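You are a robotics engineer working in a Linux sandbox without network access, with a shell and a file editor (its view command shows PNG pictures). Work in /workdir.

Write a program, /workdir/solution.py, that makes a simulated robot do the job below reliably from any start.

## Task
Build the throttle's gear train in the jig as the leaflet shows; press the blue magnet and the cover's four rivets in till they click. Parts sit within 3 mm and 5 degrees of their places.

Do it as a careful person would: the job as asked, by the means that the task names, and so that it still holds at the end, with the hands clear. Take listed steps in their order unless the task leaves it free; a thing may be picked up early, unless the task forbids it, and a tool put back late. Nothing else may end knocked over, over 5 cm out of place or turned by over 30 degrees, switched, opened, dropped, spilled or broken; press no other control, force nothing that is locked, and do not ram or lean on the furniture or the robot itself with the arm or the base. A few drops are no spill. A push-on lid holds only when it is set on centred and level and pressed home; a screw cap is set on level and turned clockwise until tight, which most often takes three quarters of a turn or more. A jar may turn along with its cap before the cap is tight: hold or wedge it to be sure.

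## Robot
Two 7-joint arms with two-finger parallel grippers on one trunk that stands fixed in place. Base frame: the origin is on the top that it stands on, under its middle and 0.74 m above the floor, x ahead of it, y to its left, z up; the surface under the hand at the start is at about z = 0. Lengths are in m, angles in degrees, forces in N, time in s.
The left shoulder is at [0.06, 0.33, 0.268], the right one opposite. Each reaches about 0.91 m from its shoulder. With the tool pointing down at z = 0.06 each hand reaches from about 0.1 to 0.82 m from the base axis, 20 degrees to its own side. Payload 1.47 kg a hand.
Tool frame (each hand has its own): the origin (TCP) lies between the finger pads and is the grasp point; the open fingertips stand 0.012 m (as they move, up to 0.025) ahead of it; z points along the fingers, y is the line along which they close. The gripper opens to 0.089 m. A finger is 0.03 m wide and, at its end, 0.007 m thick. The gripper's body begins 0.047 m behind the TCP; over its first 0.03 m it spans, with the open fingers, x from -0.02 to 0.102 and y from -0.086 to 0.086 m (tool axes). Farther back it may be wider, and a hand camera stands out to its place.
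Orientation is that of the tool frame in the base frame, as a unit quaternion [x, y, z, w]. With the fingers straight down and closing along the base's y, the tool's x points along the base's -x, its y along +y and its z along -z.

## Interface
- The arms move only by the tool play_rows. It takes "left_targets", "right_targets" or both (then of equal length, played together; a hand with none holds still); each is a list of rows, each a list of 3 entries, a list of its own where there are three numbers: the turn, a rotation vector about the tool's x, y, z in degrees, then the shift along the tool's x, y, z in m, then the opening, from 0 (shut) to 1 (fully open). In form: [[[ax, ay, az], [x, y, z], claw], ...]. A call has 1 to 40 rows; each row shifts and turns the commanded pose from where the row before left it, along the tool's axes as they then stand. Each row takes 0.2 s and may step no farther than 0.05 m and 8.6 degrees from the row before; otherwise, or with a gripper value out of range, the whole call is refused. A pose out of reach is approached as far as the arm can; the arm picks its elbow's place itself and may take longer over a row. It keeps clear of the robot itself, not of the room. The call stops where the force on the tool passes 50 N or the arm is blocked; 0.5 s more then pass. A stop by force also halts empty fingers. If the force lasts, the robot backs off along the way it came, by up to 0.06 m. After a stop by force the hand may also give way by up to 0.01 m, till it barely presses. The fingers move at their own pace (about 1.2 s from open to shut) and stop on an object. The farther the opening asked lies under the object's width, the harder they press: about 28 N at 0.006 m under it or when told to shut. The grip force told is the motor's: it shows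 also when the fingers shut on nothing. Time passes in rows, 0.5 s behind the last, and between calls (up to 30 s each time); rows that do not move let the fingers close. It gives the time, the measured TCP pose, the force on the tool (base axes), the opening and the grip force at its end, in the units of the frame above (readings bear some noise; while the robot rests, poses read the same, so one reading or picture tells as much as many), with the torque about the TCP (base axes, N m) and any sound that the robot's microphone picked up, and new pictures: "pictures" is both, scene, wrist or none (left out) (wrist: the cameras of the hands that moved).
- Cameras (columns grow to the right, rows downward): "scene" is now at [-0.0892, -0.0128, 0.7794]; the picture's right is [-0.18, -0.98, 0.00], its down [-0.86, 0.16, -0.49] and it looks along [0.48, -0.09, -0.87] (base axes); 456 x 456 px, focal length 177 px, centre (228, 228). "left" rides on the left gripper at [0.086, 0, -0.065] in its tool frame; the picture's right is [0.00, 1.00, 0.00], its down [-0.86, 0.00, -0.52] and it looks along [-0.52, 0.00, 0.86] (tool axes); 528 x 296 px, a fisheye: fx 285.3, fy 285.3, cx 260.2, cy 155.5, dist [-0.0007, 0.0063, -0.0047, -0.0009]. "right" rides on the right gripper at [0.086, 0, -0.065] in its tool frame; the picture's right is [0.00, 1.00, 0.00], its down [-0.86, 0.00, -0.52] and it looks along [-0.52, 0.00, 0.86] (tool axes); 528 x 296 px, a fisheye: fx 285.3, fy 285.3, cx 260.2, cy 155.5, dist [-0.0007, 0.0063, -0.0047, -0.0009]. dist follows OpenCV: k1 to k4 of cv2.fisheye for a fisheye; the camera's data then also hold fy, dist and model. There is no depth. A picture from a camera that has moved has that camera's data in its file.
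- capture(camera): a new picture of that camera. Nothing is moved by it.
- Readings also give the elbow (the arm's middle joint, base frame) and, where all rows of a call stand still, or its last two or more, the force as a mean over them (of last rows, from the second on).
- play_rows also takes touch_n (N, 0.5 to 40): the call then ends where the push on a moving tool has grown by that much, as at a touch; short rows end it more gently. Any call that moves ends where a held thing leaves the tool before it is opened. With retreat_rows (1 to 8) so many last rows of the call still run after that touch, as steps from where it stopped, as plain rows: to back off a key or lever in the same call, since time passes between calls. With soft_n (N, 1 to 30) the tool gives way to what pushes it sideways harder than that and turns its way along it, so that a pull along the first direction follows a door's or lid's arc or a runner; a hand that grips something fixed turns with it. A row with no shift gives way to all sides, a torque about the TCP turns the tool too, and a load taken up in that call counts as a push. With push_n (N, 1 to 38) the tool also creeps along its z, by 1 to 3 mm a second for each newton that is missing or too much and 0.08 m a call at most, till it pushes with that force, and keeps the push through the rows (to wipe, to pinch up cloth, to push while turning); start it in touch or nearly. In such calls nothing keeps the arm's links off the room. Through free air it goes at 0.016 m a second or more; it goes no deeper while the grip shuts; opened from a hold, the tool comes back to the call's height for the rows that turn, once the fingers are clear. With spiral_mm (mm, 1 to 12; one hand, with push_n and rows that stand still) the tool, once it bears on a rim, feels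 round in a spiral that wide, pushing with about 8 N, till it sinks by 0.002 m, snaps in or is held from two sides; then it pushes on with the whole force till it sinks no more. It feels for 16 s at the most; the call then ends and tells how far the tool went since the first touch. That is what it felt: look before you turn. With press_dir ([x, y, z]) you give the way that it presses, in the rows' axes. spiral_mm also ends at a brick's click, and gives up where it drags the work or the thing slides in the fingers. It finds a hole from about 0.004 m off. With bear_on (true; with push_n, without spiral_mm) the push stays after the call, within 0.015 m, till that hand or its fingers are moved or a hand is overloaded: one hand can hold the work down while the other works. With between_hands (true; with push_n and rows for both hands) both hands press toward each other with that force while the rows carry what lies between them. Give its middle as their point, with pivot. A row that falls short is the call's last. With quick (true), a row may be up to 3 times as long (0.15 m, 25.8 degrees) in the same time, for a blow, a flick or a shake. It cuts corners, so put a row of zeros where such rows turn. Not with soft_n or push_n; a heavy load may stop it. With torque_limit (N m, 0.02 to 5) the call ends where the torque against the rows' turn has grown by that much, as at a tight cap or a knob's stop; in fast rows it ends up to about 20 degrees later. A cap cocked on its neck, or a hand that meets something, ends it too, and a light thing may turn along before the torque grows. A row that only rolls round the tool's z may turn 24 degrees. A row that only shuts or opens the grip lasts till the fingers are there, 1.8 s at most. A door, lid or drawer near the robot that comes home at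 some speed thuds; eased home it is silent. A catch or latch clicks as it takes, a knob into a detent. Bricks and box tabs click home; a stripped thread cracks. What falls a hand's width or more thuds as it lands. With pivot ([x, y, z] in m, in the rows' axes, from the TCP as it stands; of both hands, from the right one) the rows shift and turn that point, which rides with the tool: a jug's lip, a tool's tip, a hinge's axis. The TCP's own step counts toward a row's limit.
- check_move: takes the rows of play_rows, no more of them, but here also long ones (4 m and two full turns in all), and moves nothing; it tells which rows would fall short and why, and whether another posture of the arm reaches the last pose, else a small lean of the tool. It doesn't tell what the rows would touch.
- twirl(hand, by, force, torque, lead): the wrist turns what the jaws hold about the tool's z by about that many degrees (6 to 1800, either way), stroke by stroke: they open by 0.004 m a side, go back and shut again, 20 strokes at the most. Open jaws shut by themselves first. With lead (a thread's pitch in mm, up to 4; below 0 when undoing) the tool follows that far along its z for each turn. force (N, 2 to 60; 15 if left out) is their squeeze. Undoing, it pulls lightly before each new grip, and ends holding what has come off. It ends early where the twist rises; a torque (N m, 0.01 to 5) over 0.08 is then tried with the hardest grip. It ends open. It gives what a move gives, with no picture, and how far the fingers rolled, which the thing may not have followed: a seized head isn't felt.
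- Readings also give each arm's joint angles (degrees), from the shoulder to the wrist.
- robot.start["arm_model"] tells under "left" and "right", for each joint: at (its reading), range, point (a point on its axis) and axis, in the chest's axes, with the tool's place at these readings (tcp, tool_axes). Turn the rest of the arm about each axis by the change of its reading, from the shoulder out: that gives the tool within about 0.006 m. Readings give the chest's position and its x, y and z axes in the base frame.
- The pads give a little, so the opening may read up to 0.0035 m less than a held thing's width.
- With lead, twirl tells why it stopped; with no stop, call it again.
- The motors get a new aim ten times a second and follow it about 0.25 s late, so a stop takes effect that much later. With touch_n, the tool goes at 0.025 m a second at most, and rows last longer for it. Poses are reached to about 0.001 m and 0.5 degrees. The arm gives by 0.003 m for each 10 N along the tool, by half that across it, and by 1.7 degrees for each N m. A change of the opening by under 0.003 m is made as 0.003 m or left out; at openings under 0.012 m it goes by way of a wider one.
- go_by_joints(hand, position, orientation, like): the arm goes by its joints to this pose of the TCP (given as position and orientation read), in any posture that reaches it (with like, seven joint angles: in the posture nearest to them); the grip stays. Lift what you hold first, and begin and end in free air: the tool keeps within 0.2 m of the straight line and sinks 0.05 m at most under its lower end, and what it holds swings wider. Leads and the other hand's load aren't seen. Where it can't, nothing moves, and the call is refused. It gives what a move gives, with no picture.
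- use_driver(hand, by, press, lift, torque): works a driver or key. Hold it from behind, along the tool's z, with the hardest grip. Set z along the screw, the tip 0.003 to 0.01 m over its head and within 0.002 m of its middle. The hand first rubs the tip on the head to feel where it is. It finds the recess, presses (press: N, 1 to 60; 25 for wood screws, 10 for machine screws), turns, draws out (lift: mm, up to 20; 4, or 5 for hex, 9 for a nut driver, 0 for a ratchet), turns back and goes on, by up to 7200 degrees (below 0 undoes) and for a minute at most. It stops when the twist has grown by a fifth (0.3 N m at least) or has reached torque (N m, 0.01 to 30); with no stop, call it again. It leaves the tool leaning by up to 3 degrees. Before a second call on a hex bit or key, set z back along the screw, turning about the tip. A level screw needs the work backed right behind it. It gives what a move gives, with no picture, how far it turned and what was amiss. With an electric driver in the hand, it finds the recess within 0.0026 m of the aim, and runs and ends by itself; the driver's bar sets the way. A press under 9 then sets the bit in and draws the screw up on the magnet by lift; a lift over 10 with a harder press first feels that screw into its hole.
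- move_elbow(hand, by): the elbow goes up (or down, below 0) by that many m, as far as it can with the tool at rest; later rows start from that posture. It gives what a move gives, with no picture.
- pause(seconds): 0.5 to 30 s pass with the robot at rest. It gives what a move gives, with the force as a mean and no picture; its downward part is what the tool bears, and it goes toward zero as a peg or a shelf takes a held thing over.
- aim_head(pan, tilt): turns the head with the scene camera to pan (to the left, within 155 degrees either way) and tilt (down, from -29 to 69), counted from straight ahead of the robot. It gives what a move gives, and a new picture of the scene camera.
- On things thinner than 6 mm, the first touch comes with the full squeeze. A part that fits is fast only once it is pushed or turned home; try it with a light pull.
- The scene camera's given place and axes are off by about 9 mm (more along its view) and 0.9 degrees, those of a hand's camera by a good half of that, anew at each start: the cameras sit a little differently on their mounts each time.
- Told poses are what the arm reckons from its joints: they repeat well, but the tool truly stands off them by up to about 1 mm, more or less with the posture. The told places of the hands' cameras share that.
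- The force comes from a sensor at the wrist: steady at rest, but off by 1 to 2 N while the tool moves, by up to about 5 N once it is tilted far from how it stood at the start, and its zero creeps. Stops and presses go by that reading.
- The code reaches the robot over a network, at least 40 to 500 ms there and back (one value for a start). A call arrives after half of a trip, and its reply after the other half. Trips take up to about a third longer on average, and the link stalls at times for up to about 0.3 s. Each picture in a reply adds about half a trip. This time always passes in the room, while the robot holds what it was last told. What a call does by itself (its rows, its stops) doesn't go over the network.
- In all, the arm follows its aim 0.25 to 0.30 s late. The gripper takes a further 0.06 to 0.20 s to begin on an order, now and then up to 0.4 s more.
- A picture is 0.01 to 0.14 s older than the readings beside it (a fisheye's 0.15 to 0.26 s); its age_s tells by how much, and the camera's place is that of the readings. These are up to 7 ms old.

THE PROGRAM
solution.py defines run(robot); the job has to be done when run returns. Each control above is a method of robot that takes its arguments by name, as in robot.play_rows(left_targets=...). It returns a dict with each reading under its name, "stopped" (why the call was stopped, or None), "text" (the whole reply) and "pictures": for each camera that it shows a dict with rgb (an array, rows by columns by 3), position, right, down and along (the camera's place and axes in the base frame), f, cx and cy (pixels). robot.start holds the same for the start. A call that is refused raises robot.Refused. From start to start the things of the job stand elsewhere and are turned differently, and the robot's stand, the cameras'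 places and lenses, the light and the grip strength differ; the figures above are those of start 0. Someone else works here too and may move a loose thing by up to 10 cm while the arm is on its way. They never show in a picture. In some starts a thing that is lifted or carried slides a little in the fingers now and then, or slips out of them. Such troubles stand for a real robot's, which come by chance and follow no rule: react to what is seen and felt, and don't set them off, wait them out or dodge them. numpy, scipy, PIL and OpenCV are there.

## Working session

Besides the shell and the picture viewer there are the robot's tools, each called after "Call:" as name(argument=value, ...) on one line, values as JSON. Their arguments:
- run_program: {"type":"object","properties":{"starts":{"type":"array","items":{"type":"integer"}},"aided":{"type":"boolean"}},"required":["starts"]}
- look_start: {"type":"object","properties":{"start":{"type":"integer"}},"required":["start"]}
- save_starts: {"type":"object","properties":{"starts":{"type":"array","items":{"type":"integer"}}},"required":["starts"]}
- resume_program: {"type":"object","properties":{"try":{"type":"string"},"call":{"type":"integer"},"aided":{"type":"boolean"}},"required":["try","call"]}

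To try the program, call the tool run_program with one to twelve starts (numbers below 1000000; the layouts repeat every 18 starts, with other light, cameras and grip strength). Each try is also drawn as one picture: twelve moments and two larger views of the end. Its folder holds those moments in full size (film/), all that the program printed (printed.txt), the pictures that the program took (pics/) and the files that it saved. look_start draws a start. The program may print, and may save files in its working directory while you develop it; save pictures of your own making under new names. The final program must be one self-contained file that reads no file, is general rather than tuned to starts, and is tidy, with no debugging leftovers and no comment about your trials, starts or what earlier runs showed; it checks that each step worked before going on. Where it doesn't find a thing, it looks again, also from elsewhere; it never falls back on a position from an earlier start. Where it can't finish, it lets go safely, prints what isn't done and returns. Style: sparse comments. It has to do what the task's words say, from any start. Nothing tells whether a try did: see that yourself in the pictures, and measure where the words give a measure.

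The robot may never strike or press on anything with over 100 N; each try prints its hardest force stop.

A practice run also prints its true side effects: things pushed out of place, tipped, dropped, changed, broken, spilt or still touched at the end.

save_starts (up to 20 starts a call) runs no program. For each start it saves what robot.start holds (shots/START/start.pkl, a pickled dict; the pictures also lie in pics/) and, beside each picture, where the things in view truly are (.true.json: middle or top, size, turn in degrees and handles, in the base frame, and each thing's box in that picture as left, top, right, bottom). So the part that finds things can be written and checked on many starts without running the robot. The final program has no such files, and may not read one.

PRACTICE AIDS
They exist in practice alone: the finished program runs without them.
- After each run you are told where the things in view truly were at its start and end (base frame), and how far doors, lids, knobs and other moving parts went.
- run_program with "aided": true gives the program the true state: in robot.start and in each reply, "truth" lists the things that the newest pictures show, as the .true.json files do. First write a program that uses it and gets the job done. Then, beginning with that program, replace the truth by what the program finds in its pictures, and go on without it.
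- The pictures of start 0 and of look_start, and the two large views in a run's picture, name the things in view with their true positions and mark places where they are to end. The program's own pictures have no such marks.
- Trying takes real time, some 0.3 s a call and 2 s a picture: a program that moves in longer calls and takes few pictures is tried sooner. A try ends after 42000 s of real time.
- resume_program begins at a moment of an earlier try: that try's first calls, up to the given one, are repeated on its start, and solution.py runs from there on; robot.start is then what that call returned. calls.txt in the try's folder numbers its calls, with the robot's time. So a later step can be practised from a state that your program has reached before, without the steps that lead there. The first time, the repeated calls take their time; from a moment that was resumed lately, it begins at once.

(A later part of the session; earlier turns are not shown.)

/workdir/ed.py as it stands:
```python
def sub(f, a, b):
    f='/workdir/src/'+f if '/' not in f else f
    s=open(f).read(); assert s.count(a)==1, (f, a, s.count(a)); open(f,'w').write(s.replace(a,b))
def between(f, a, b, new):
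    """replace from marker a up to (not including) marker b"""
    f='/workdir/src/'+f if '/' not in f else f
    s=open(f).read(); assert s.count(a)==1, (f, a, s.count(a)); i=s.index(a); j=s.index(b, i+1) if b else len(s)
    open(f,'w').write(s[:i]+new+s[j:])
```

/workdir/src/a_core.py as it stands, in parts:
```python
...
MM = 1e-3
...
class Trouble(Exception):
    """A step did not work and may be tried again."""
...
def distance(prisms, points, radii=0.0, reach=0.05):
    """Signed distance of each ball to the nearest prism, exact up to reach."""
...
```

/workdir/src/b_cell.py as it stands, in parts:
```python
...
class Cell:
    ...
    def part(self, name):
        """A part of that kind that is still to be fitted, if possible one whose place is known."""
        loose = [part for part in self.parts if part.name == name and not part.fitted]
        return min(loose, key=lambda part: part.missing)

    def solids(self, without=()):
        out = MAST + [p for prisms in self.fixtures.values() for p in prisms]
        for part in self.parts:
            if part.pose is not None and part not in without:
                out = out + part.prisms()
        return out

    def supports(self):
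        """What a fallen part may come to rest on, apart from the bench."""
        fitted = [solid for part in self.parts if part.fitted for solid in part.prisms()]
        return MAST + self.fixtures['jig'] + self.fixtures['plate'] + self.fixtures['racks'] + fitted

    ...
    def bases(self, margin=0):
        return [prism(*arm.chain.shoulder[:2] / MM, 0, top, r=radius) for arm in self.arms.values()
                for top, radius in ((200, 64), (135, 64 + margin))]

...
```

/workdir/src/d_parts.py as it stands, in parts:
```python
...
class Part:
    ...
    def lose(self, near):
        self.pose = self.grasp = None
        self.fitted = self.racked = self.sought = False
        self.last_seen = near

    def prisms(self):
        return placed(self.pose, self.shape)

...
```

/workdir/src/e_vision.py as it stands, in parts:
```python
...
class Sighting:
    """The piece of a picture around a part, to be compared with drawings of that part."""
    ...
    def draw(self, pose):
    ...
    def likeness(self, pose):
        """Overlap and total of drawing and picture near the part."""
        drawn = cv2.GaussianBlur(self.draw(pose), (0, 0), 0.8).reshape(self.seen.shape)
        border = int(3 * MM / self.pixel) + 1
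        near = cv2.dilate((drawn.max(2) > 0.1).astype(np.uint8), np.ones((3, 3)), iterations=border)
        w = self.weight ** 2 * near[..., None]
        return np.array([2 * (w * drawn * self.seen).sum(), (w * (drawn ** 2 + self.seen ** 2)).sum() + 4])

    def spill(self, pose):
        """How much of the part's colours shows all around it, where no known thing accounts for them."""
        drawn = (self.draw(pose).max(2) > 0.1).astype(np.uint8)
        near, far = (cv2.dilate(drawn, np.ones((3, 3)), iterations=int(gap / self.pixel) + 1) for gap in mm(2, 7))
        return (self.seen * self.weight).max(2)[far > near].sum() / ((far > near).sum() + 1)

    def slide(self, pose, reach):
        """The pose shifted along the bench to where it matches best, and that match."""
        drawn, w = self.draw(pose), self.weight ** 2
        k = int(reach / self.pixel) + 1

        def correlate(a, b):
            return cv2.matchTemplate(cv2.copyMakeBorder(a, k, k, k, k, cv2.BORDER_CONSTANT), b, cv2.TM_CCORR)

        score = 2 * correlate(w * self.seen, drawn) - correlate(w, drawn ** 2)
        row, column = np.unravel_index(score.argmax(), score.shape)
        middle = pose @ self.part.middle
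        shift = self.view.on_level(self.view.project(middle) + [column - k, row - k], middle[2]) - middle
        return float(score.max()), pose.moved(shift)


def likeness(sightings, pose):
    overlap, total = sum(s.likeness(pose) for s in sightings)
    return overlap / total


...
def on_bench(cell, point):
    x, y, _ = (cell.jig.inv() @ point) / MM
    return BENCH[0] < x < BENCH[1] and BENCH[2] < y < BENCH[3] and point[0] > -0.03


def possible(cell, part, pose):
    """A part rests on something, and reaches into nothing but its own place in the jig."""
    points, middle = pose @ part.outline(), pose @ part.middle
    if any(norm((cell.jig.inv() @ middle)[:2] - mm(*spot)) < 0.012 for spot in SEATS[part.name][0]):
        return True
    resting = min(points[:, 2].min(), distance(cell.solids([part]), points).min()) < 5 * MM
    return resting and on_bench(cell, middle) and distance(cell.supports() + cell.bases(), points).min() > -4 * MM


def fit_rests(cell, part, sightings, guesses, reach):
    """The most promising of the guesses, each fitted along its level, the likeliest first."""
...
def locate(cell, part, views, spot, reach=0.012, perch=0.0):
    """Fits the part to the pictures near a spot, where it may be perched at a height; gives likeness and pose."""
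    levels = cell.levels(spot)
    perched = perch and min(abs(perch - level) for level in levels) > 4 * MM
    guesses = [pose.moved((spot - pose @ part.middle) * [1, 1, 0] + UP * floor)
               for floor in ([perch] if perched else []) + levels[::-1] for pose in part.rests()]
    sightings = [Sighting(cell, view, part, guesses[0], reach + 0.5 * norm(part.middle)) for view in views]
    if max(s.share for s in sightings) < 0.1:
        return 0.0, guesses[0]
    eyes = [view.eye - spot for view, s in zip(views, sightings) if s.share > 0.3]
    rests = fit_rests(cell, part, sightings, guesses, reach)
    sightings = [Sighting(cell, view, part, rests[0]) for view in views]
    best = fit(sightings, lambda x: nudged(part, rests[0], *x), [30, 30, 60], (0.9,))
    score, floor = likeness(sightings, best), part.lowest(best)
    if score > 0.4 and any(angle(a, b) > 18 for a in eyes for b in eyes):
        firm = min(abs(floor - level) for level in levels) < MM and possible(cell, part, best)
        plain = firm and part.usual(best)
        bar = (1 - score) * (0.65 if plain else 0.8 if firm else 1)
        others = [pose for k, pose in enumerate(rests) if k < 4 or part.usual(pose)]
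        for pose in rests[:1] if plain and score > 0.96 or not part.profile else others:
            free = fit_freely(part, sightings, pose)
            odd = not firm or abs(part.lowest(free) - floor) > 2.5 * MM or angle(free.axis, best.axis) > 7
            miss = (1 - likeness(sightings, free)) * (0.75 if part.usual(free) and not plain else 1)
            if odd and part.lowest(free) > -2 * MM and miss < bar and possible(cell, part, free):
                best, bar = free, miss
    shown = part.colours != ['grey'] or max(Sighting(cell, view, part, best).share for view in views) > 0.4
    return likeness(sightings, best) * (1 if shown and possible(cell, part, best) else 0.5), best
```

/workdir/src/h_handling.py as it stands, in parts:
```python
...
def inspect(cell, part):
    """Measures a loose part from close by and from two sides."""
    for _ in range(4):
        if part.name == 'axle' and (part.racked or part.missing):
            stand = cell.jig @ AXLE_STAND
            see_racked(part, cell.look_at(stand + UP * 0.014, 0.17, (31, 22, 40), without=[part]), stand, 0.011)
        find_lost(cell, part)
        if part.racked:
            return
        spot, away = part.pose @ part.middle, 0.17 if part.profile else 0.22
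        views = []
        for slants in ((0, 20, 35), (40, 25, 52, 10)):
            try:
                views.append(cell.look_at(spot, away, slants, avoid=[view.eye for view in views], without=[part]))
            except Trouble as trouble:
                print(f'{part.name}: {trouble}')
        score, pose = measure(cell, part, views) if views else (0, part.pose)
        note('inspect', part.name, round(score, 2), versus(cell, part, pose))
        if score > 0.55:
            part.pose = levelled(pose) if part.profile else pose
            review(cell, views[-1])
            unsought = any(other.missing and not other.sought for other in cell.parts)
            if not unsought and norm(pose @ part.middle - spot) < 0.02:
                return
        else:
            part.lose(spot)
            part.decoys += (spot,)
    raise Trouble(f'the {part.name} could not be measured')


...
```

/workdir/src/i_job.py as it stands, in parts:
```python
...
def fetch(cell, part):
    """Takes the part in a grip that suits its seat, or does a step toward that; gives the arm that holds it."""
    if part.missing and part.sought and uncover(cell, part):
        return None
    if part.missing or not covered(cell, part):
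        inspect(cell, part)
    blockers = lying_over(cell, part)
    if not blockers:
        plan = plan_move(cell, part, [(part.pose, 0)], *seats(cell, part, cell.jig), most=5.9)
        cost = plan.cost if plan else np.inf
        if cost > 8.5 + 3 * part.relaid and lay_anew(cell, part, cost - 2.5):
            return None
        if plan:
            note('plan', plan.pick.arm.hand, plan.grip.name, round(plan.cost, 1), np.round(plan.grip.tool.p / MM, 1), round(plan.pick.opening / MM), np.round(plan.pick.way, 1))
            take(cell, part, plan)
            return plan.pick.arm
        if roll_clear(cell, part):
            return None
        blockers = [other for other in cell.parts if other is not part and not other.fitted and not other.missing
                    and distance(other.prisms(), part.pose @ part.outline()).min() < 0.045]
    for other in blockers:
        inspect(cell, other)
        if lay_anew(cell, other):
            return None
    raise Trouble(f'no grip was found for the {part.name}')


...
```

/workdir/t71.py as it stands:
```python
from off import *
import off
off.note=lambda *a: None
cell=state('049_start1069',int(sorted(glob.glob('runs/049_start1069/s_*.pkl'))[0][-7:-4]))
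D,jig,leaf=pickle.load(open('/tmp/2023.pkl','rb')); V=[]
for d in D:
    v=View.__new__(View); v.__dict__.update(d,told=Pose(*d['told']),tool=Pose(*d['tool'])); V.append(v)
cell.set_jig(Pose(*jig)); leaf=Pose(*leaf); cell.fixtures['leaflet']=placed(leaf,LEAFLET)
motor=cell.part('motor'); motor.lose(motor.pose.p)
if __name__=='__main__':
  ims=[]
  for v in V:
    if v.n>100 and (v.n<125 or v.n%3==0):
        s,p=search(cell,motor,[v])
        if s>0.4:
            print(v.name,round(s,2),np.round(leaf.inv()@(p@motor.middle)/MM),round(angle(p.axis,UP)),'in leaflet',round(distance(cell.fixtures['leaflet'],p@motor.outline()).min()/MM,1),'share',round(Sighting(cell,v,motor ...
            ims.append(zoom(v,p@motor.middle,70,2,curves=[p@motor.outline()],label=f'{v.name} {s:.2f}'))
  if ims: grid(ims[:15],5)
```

```bash
cd /workdir && python3 - <<'E'
from ed import *
between('e_vision.py','    def spill(self, pose):','    def slide(self, pose, reach):','''    def marks(self, pose):
        """How much of the part's first colour shows where it is due, and how much is due."""
        due = (self.draw(pose) * self.weight)[..., 0]
        return np.array([(due * self.seen[..., 0]).sum(), due.sum()])

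''')
sub('e_vision.py','''    resting = min(points[:, 2].min(), distance(cell.solids([part]), points).min()) < 5 * MM
    return resting and on_bench(cell, middle) and distance(cell.supports() + cell.bases(), points).min() > -4 * MM
''','''    resting = min(points[:, 2].min(), distance(cell.solids([part]), points).min()) < 5 * MM
    room = min(distance(cell.supports() + cell.bases(), points).min(),
               distance(cell.fixtures['leaflet'], points).min() + 5 * MM)
    return resting and on_bench(cell, middle) and room > -4 * MM
''')
sub('e_vision.py','''    shown = part.colours != ['grey'] or max(Sighting(cell, view, part, best).share for view in views) > 0.4
    return likeness(sightings, best) * (1 if shown and possible(cell, part, best) else 0.5), best
''','''    marked, due = sum(s.marks(best) for s in sightings)
    shown = part.colours != ['grey'] or max(Sighting(cell, view, part, best).share for view in views) > 0.4
    real = shown and marked + 1 > 0.15 * due and possible(cell, part, best)
    return likeness(sightings, best) * (1 if real else 0.5), best
''')
sub('i_job.py','''    raise Trouble(f'no grip was found for the {part.name}')
''','''    if not blockers:
        part.doubt(part.pose @ part.middle)
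    raise Trouble(f'no grip was found for the {part.name}')
''')
sub('d_parts.py','''    def prisms(self):
''','''    def doubt(self, spot):
        """Gives up a spot where something else may have been taken for the part."""
        self.lose(spot)
        self.decoys += (spot,)

    def prisms(self):
''')
sub('h_handling.py','''            part.lose(spot)
            part.decoys += (spot,)
''','''            part.doubt(spot)
''')
E
sed -i "s/,'spill',round(Sighting(cell,v,motor,p).spill(p),2)/,'marks',Sighting(cell,v,motor,p).marks(p)/; s/if s>0.4:/if s>0.3:/; s/(v.n<125 or v.n%3==0)/(v.n<125 or v.n%2==0 or v.n==345)/" t71.py; export OMP_NUM_THREADS=1; timeout 500 python3 t71.py; cat t4.py | head -30
```

```text
117_right 0.38 [-57. -41.  15.] 90 in leaflet -17.5 share 0.55 marks [0. 0.]
124_right 0.38 [-55. -37.  15.] 90 in leaflet -23.6 share 0.53 marks [0. 0.]
138_right 0.37 [-55. -32.  15.] 90 in leaflet -24.6 share 0.5 marks [0. 0.]
200_right 0.88 [  30. -187.   15.] 90 in leaflet 2.2 share 0.68 marks [0. 0.]
204_right 0.34 [  24. -208.   15.] 90 in leaflet -5.7 share 0.95 marks [  0.   261.55]
208_right 0.34 [  23. -210.   15.] 90 in leaflet -5.7 share 0.96 marks [  0.37 220.87]
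230_right 0.34 [-62.  75.  15.] 90 in leaflet -35.8 share 0.58 marks [0. 0.]
254_right 0.33 [-67. -38.  15.] 90 in leaflet -17.6 share 0.57 marks [0. 0.]
276_left 0.34 [ -65. -209.   15.] 90 in leaflet -14.4 share 0.49 marks [0. 0.]
345_left 0.69 [ 72. 613.  32.] 0 in leaflet 50.0 share 0.78 marks [40.81 43.44]
354_left 0.38 [133. 596.  15.] 90 in leaflet 50.0 share 0.61 marks [0.   7.44]
360_left 0.33 [159. 566.  15.] 90 in leaflet 50.0 share 1.0 marks [ 22.53 112.7 ]
from off import *
import time
for run in sys.argv[1:] or RUNS:
    cal, views = dataset(run); T = true_cell(run, cal); cell = true_cell(run, cal)
    cell.views = [v for v in views if 'close' not in v.name]
    t0 = time.time()
    cell.parts = [Cover()] + [Part(name) for name in ['gear', 'idler', 'magnet', 'spring', 'motor', 'axle'] + 4 * ['rivet']]
    cell.part('axle').pose = cell.jig @ Pose(AXLE_STAND)
    m0 = match
    def match2(*a, **k):
        r = m0(*a, **k); print('  score', round(r[0], 1), end=' '); return r
    import off; off.match = match2
    L = find_leaflet(cell); off.match = m0; d = T.leaflet.inv() @ L; print(run, 'leaflet', d.p*1e3, round(heading(d.R[:, 0]), 1), f'{time.time()-t0:.1f}s')
    cell.fixtures['leaflet'] = placed(L, LEAFLET)
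    l0 = locate; sc = []
    def loc2(*a, **k):
        r = l0(*a, **k); sc.append(round(float(r[0]), 2)); return r
    off.locate = loc2
    for p in cell.parts:
        if p.pose is not None: continue
        t0 = time.time(); sc.clear()
        if not search(cell, p, cell.views): print('   MISSING', p.name, sc); continue
        c = p.pose @ (p.middle if p.profile else mm(0, 25.3, 34.5))
        t = min([q for q in T.parts if q.name == p.name], key=lambda q: norm(q.c - c))
        if norm(c - t.c) > 0.002 or abs(angle(p.pose.axis, UP) - t.t['tilt']) > 5 or max(sc) < 0.85 or len(sc) > 1:
            print(f'   {p.name:7}', sc, (c - t.c)*1e3, f'tilt {angle(p.pose.axis, UP):.0f}/{t.t["tilt"]} {time.time()-t0:.1f}s')
    off.locate = l0
```

```bash
cd /workdir && cmp solution.py /tmp/clean_050.py && echo same && wc -l solution.py src/*.py && ls | head -150 | tr '\n' ' '
```

```text
same
  2278 solution.py
   465 src/a_core.py
   297 src/b_cell.py
   185 src/c_jig.py
   145 src/d_parts.py
   254 src/e_vision.py
   164 src/f_survey.py
   199 src/g_grips.py
   400 src/h_handling.py
   191 src/i_job.py
  4578 total
```

```bash
cd /workdir && cat chk.py && python3 chk.py 052 && cat final.py | head -80
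```

```text
# per try: last view of the open gear train, then the latest clear view of each of the four posts
from off import *
import json
JIGS={0:(360,-53,0),1:(310,-103,0),2:(310,-3,0),3:(310,47,0),4:(360,47,0),5:(360,-53,0),6:(360,-3,0),7:(260,-53,0),8:(260,47,0),9:(360,-53,0),11:(260,97,0),12:(260,-53,0),13:(360,-3,0),14:(360,-153,0),15:(360,97,0),16:(360,-3,0),17:(260,97,0)}
j10=state('047_start1072',int(sorted(glob.glob('runs/047_start1072/s_*.pkl'))[0][-7:-4])).jig
rows=[]
for d in sorted(glob.glob(f'runs/{sys.argv[1]}_start*')):
    n=int(d.split('start')[1])%18; jig=j10 if n==10 else flat(JIGS[n][0]*MM,JIGS[n][1]*MM)
    V=[]
    for f in sorted(glob.glob(d+'/pics/*.png')):
        if 'scene' in f: continue
        p=json.load(open(f[:-3]+'json')); p['rgb']=cv2.imread(f)[...,::-1].copy(); v=View(p,np.zeros(6)); v.name=f.split('/')[-1][:-4]; V.append(v)
    def has(v,point,colour,r=14):
        uv=v.project(point)
        if not v.inside(uv,r+2) or norm(v.eye-point)>0.36: return False
        c,rw=uv.astype(int); return shades(v)[colour][rw-r:rw+r,c-r:c+r].mean()>0.12
    def crop(v,point,size):
        half=size/norm(v.eye-point)*v.focal[0]; return cv2.resize(zoom(v,point,half,130/half,gamma=0.75,label=f'{d[-4:]} {v.name}'),(260,260))
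    c=jig@mm(0,25,98)
    op=[v for v in V if has(v,jig@mm(0,-15,98),'orange',8) and norm(v.eye-c)<0.26 and v.inside(v.project(jig@mm(0,42,104)),20)]
    row=[crop(v,c,0.075) for v in op[-2:]]
    row+=[np.zeros((260,260,3),np.uint8)]*(2-len(row))
    for x,y in POSTS:
        p=jig@mm(x,y,108); ok=[v for v in V if has(v,p,'red',6) and (jig.inv()@v.eye)[0]*x>0]
        row.append(crop(ok[-1],p,0.03) if ok else row[0]*0)
    rows+=row
grid([cv2.resize(r,(220,220)) for r in rows],6)
# builds the clean solution.py from src
import glob, re, ast, sys
out=[]
for f in sorted(glob.glob('/workdir/src/*.py')):
    lines=[l for l in open(f).read().strip().split('\n') if not re.match(r'\s*(note\(|save_state\(|cell\.look\(arm\); note\()',l)]
    out.append('\n'.join(lines))
s='\n\n\n'.join(out)+'\n'
open('/workdir/solution.py','w').write(s)
tree=ast.parse(s)
for w in ('note','versus','slid','truth','CELL','save_state'):
    assert not re.search(r'\b'+w+r'\b\s*[(\[]',s), w
for i,l in enumerate(s.split('\n'),1):
    if len(l)>120: print('long',i,len(l),l.strip()[:60])
names=[n.name for n in ast.walk(tree) if isinstance(n,(ast.FunctionDef,ast.ClassDef))]+[t.id for n in tree.body if isinstance(n,ast.Assign) for x in n.targets for t in ast.walk(x) if isinstance(t,ast.Name)]
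for n in names:
    if len(re.findall(r'\b'+n+r'\b',s))<2 and not n.startswith('__') and n!='run': print('unused',n)
for fn in ast.walk(tree):
    if isinstance(fn,ast.FunctionDef):
        st={n.id for n in ast.walk(fn) if isinstance(n,ast.Name) and isinstance(n.ctx,ast.Store)}|{a.arg for a in fn.args.args}
        ld={n.id for n in ast.walk(fn) if isinstance(n,ast.Name) and isinstance(n.ctx,ast.Load)}
        for n in st-ld-{'_','self'}: print('unused local',fn.name,n)
print(len(s.split('\n')),'lines')
```

View /workdir/v/m.png

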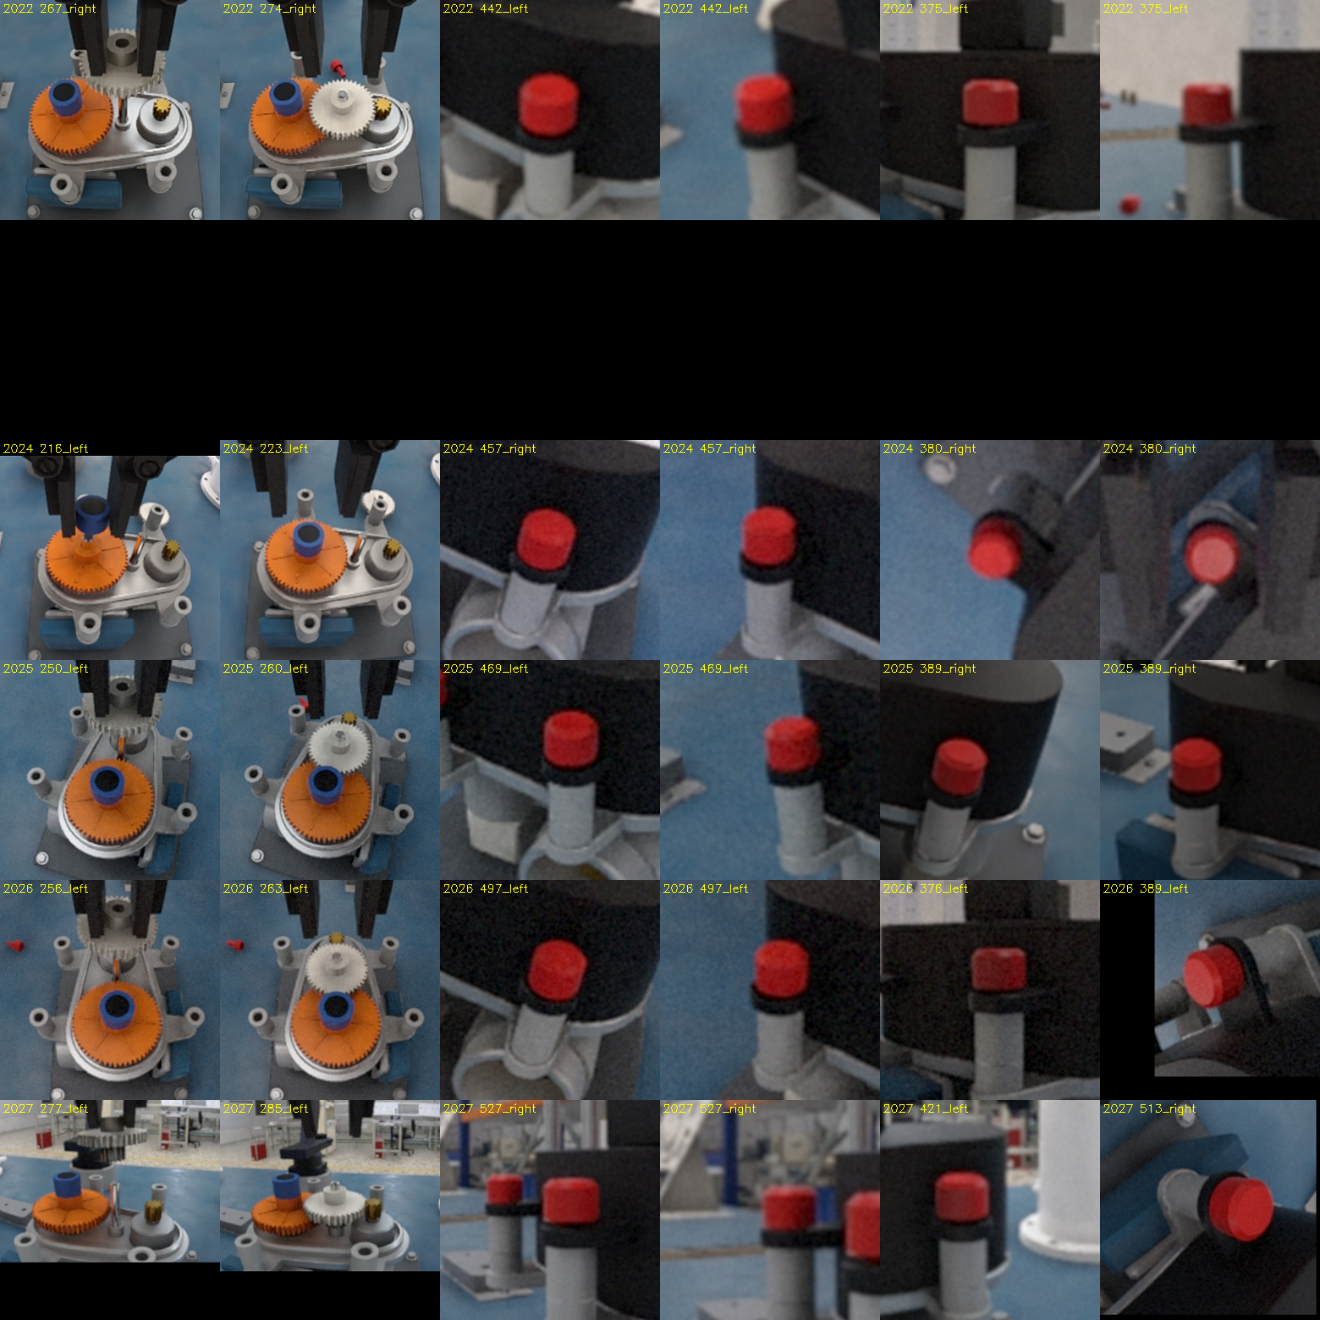

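```bash
cd /workdir && cp solution.py /tmp/sol_keep.py && python3 final.py >/dev/null && cp solution.py /tmp/cand.py && cp /tmp/clean_050.py solution.py && diff /tmp/clean_050.py /tmp/cand.py; ls runs | grep ^052
```

```text
1025a1026,1030
>     def doubt(self, spot):
>         """Gives up a spot where something else may have been taken for the part."""
>         self.lose(spot)
>         self.decoys += (spot,)
> 
1220a1226,1230
>     def marks(self, pose):
>         """How much of the part's first colour shows where it is due, and how much is due."""
>         due = (self.draw(pose) * self.weight)[..., 0]
>         return np.array([(due * self.seen[..., 0]).sum(), due.sum()])
> 
1285c1295,1297
<     return resting and on_bench(cell, middle) and distance(cell.supports() + cell.bases(), points).min() > -4 * MM
---
>     room = min(distance(cell.supports() + cell.bases(), points).min(),
>                distance(cell.fixtures['leaflet'], points).min() + 5 * MM)
>     return resting and on_bench(cell, middle) and room > -4 * MM
1334a1347
>     marked, due = sum(s.marks(best) for s in sightings)
1336c1349,1350
<     return likeness(sightings, best) * (1 if shown and possible(cell, part, best) else 0.5), best
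---
>     real = shown and marked + 1 > 0.15 * due and possible(cell, part, best)
>     return likeness(sightings, best) * (1 if real else 0.5), best
1756,1757c1770
<             part.lose(spot)
<             part.decoys += (spot,)
---
>             part.doubt(spot)
2187a2201,2202
>     if not blockers:
>         part.doubt(part.pose @ part.middle)
052_start2022
052_start2023
052_start2024
052_start2025
052_start2026
052_start2027
```

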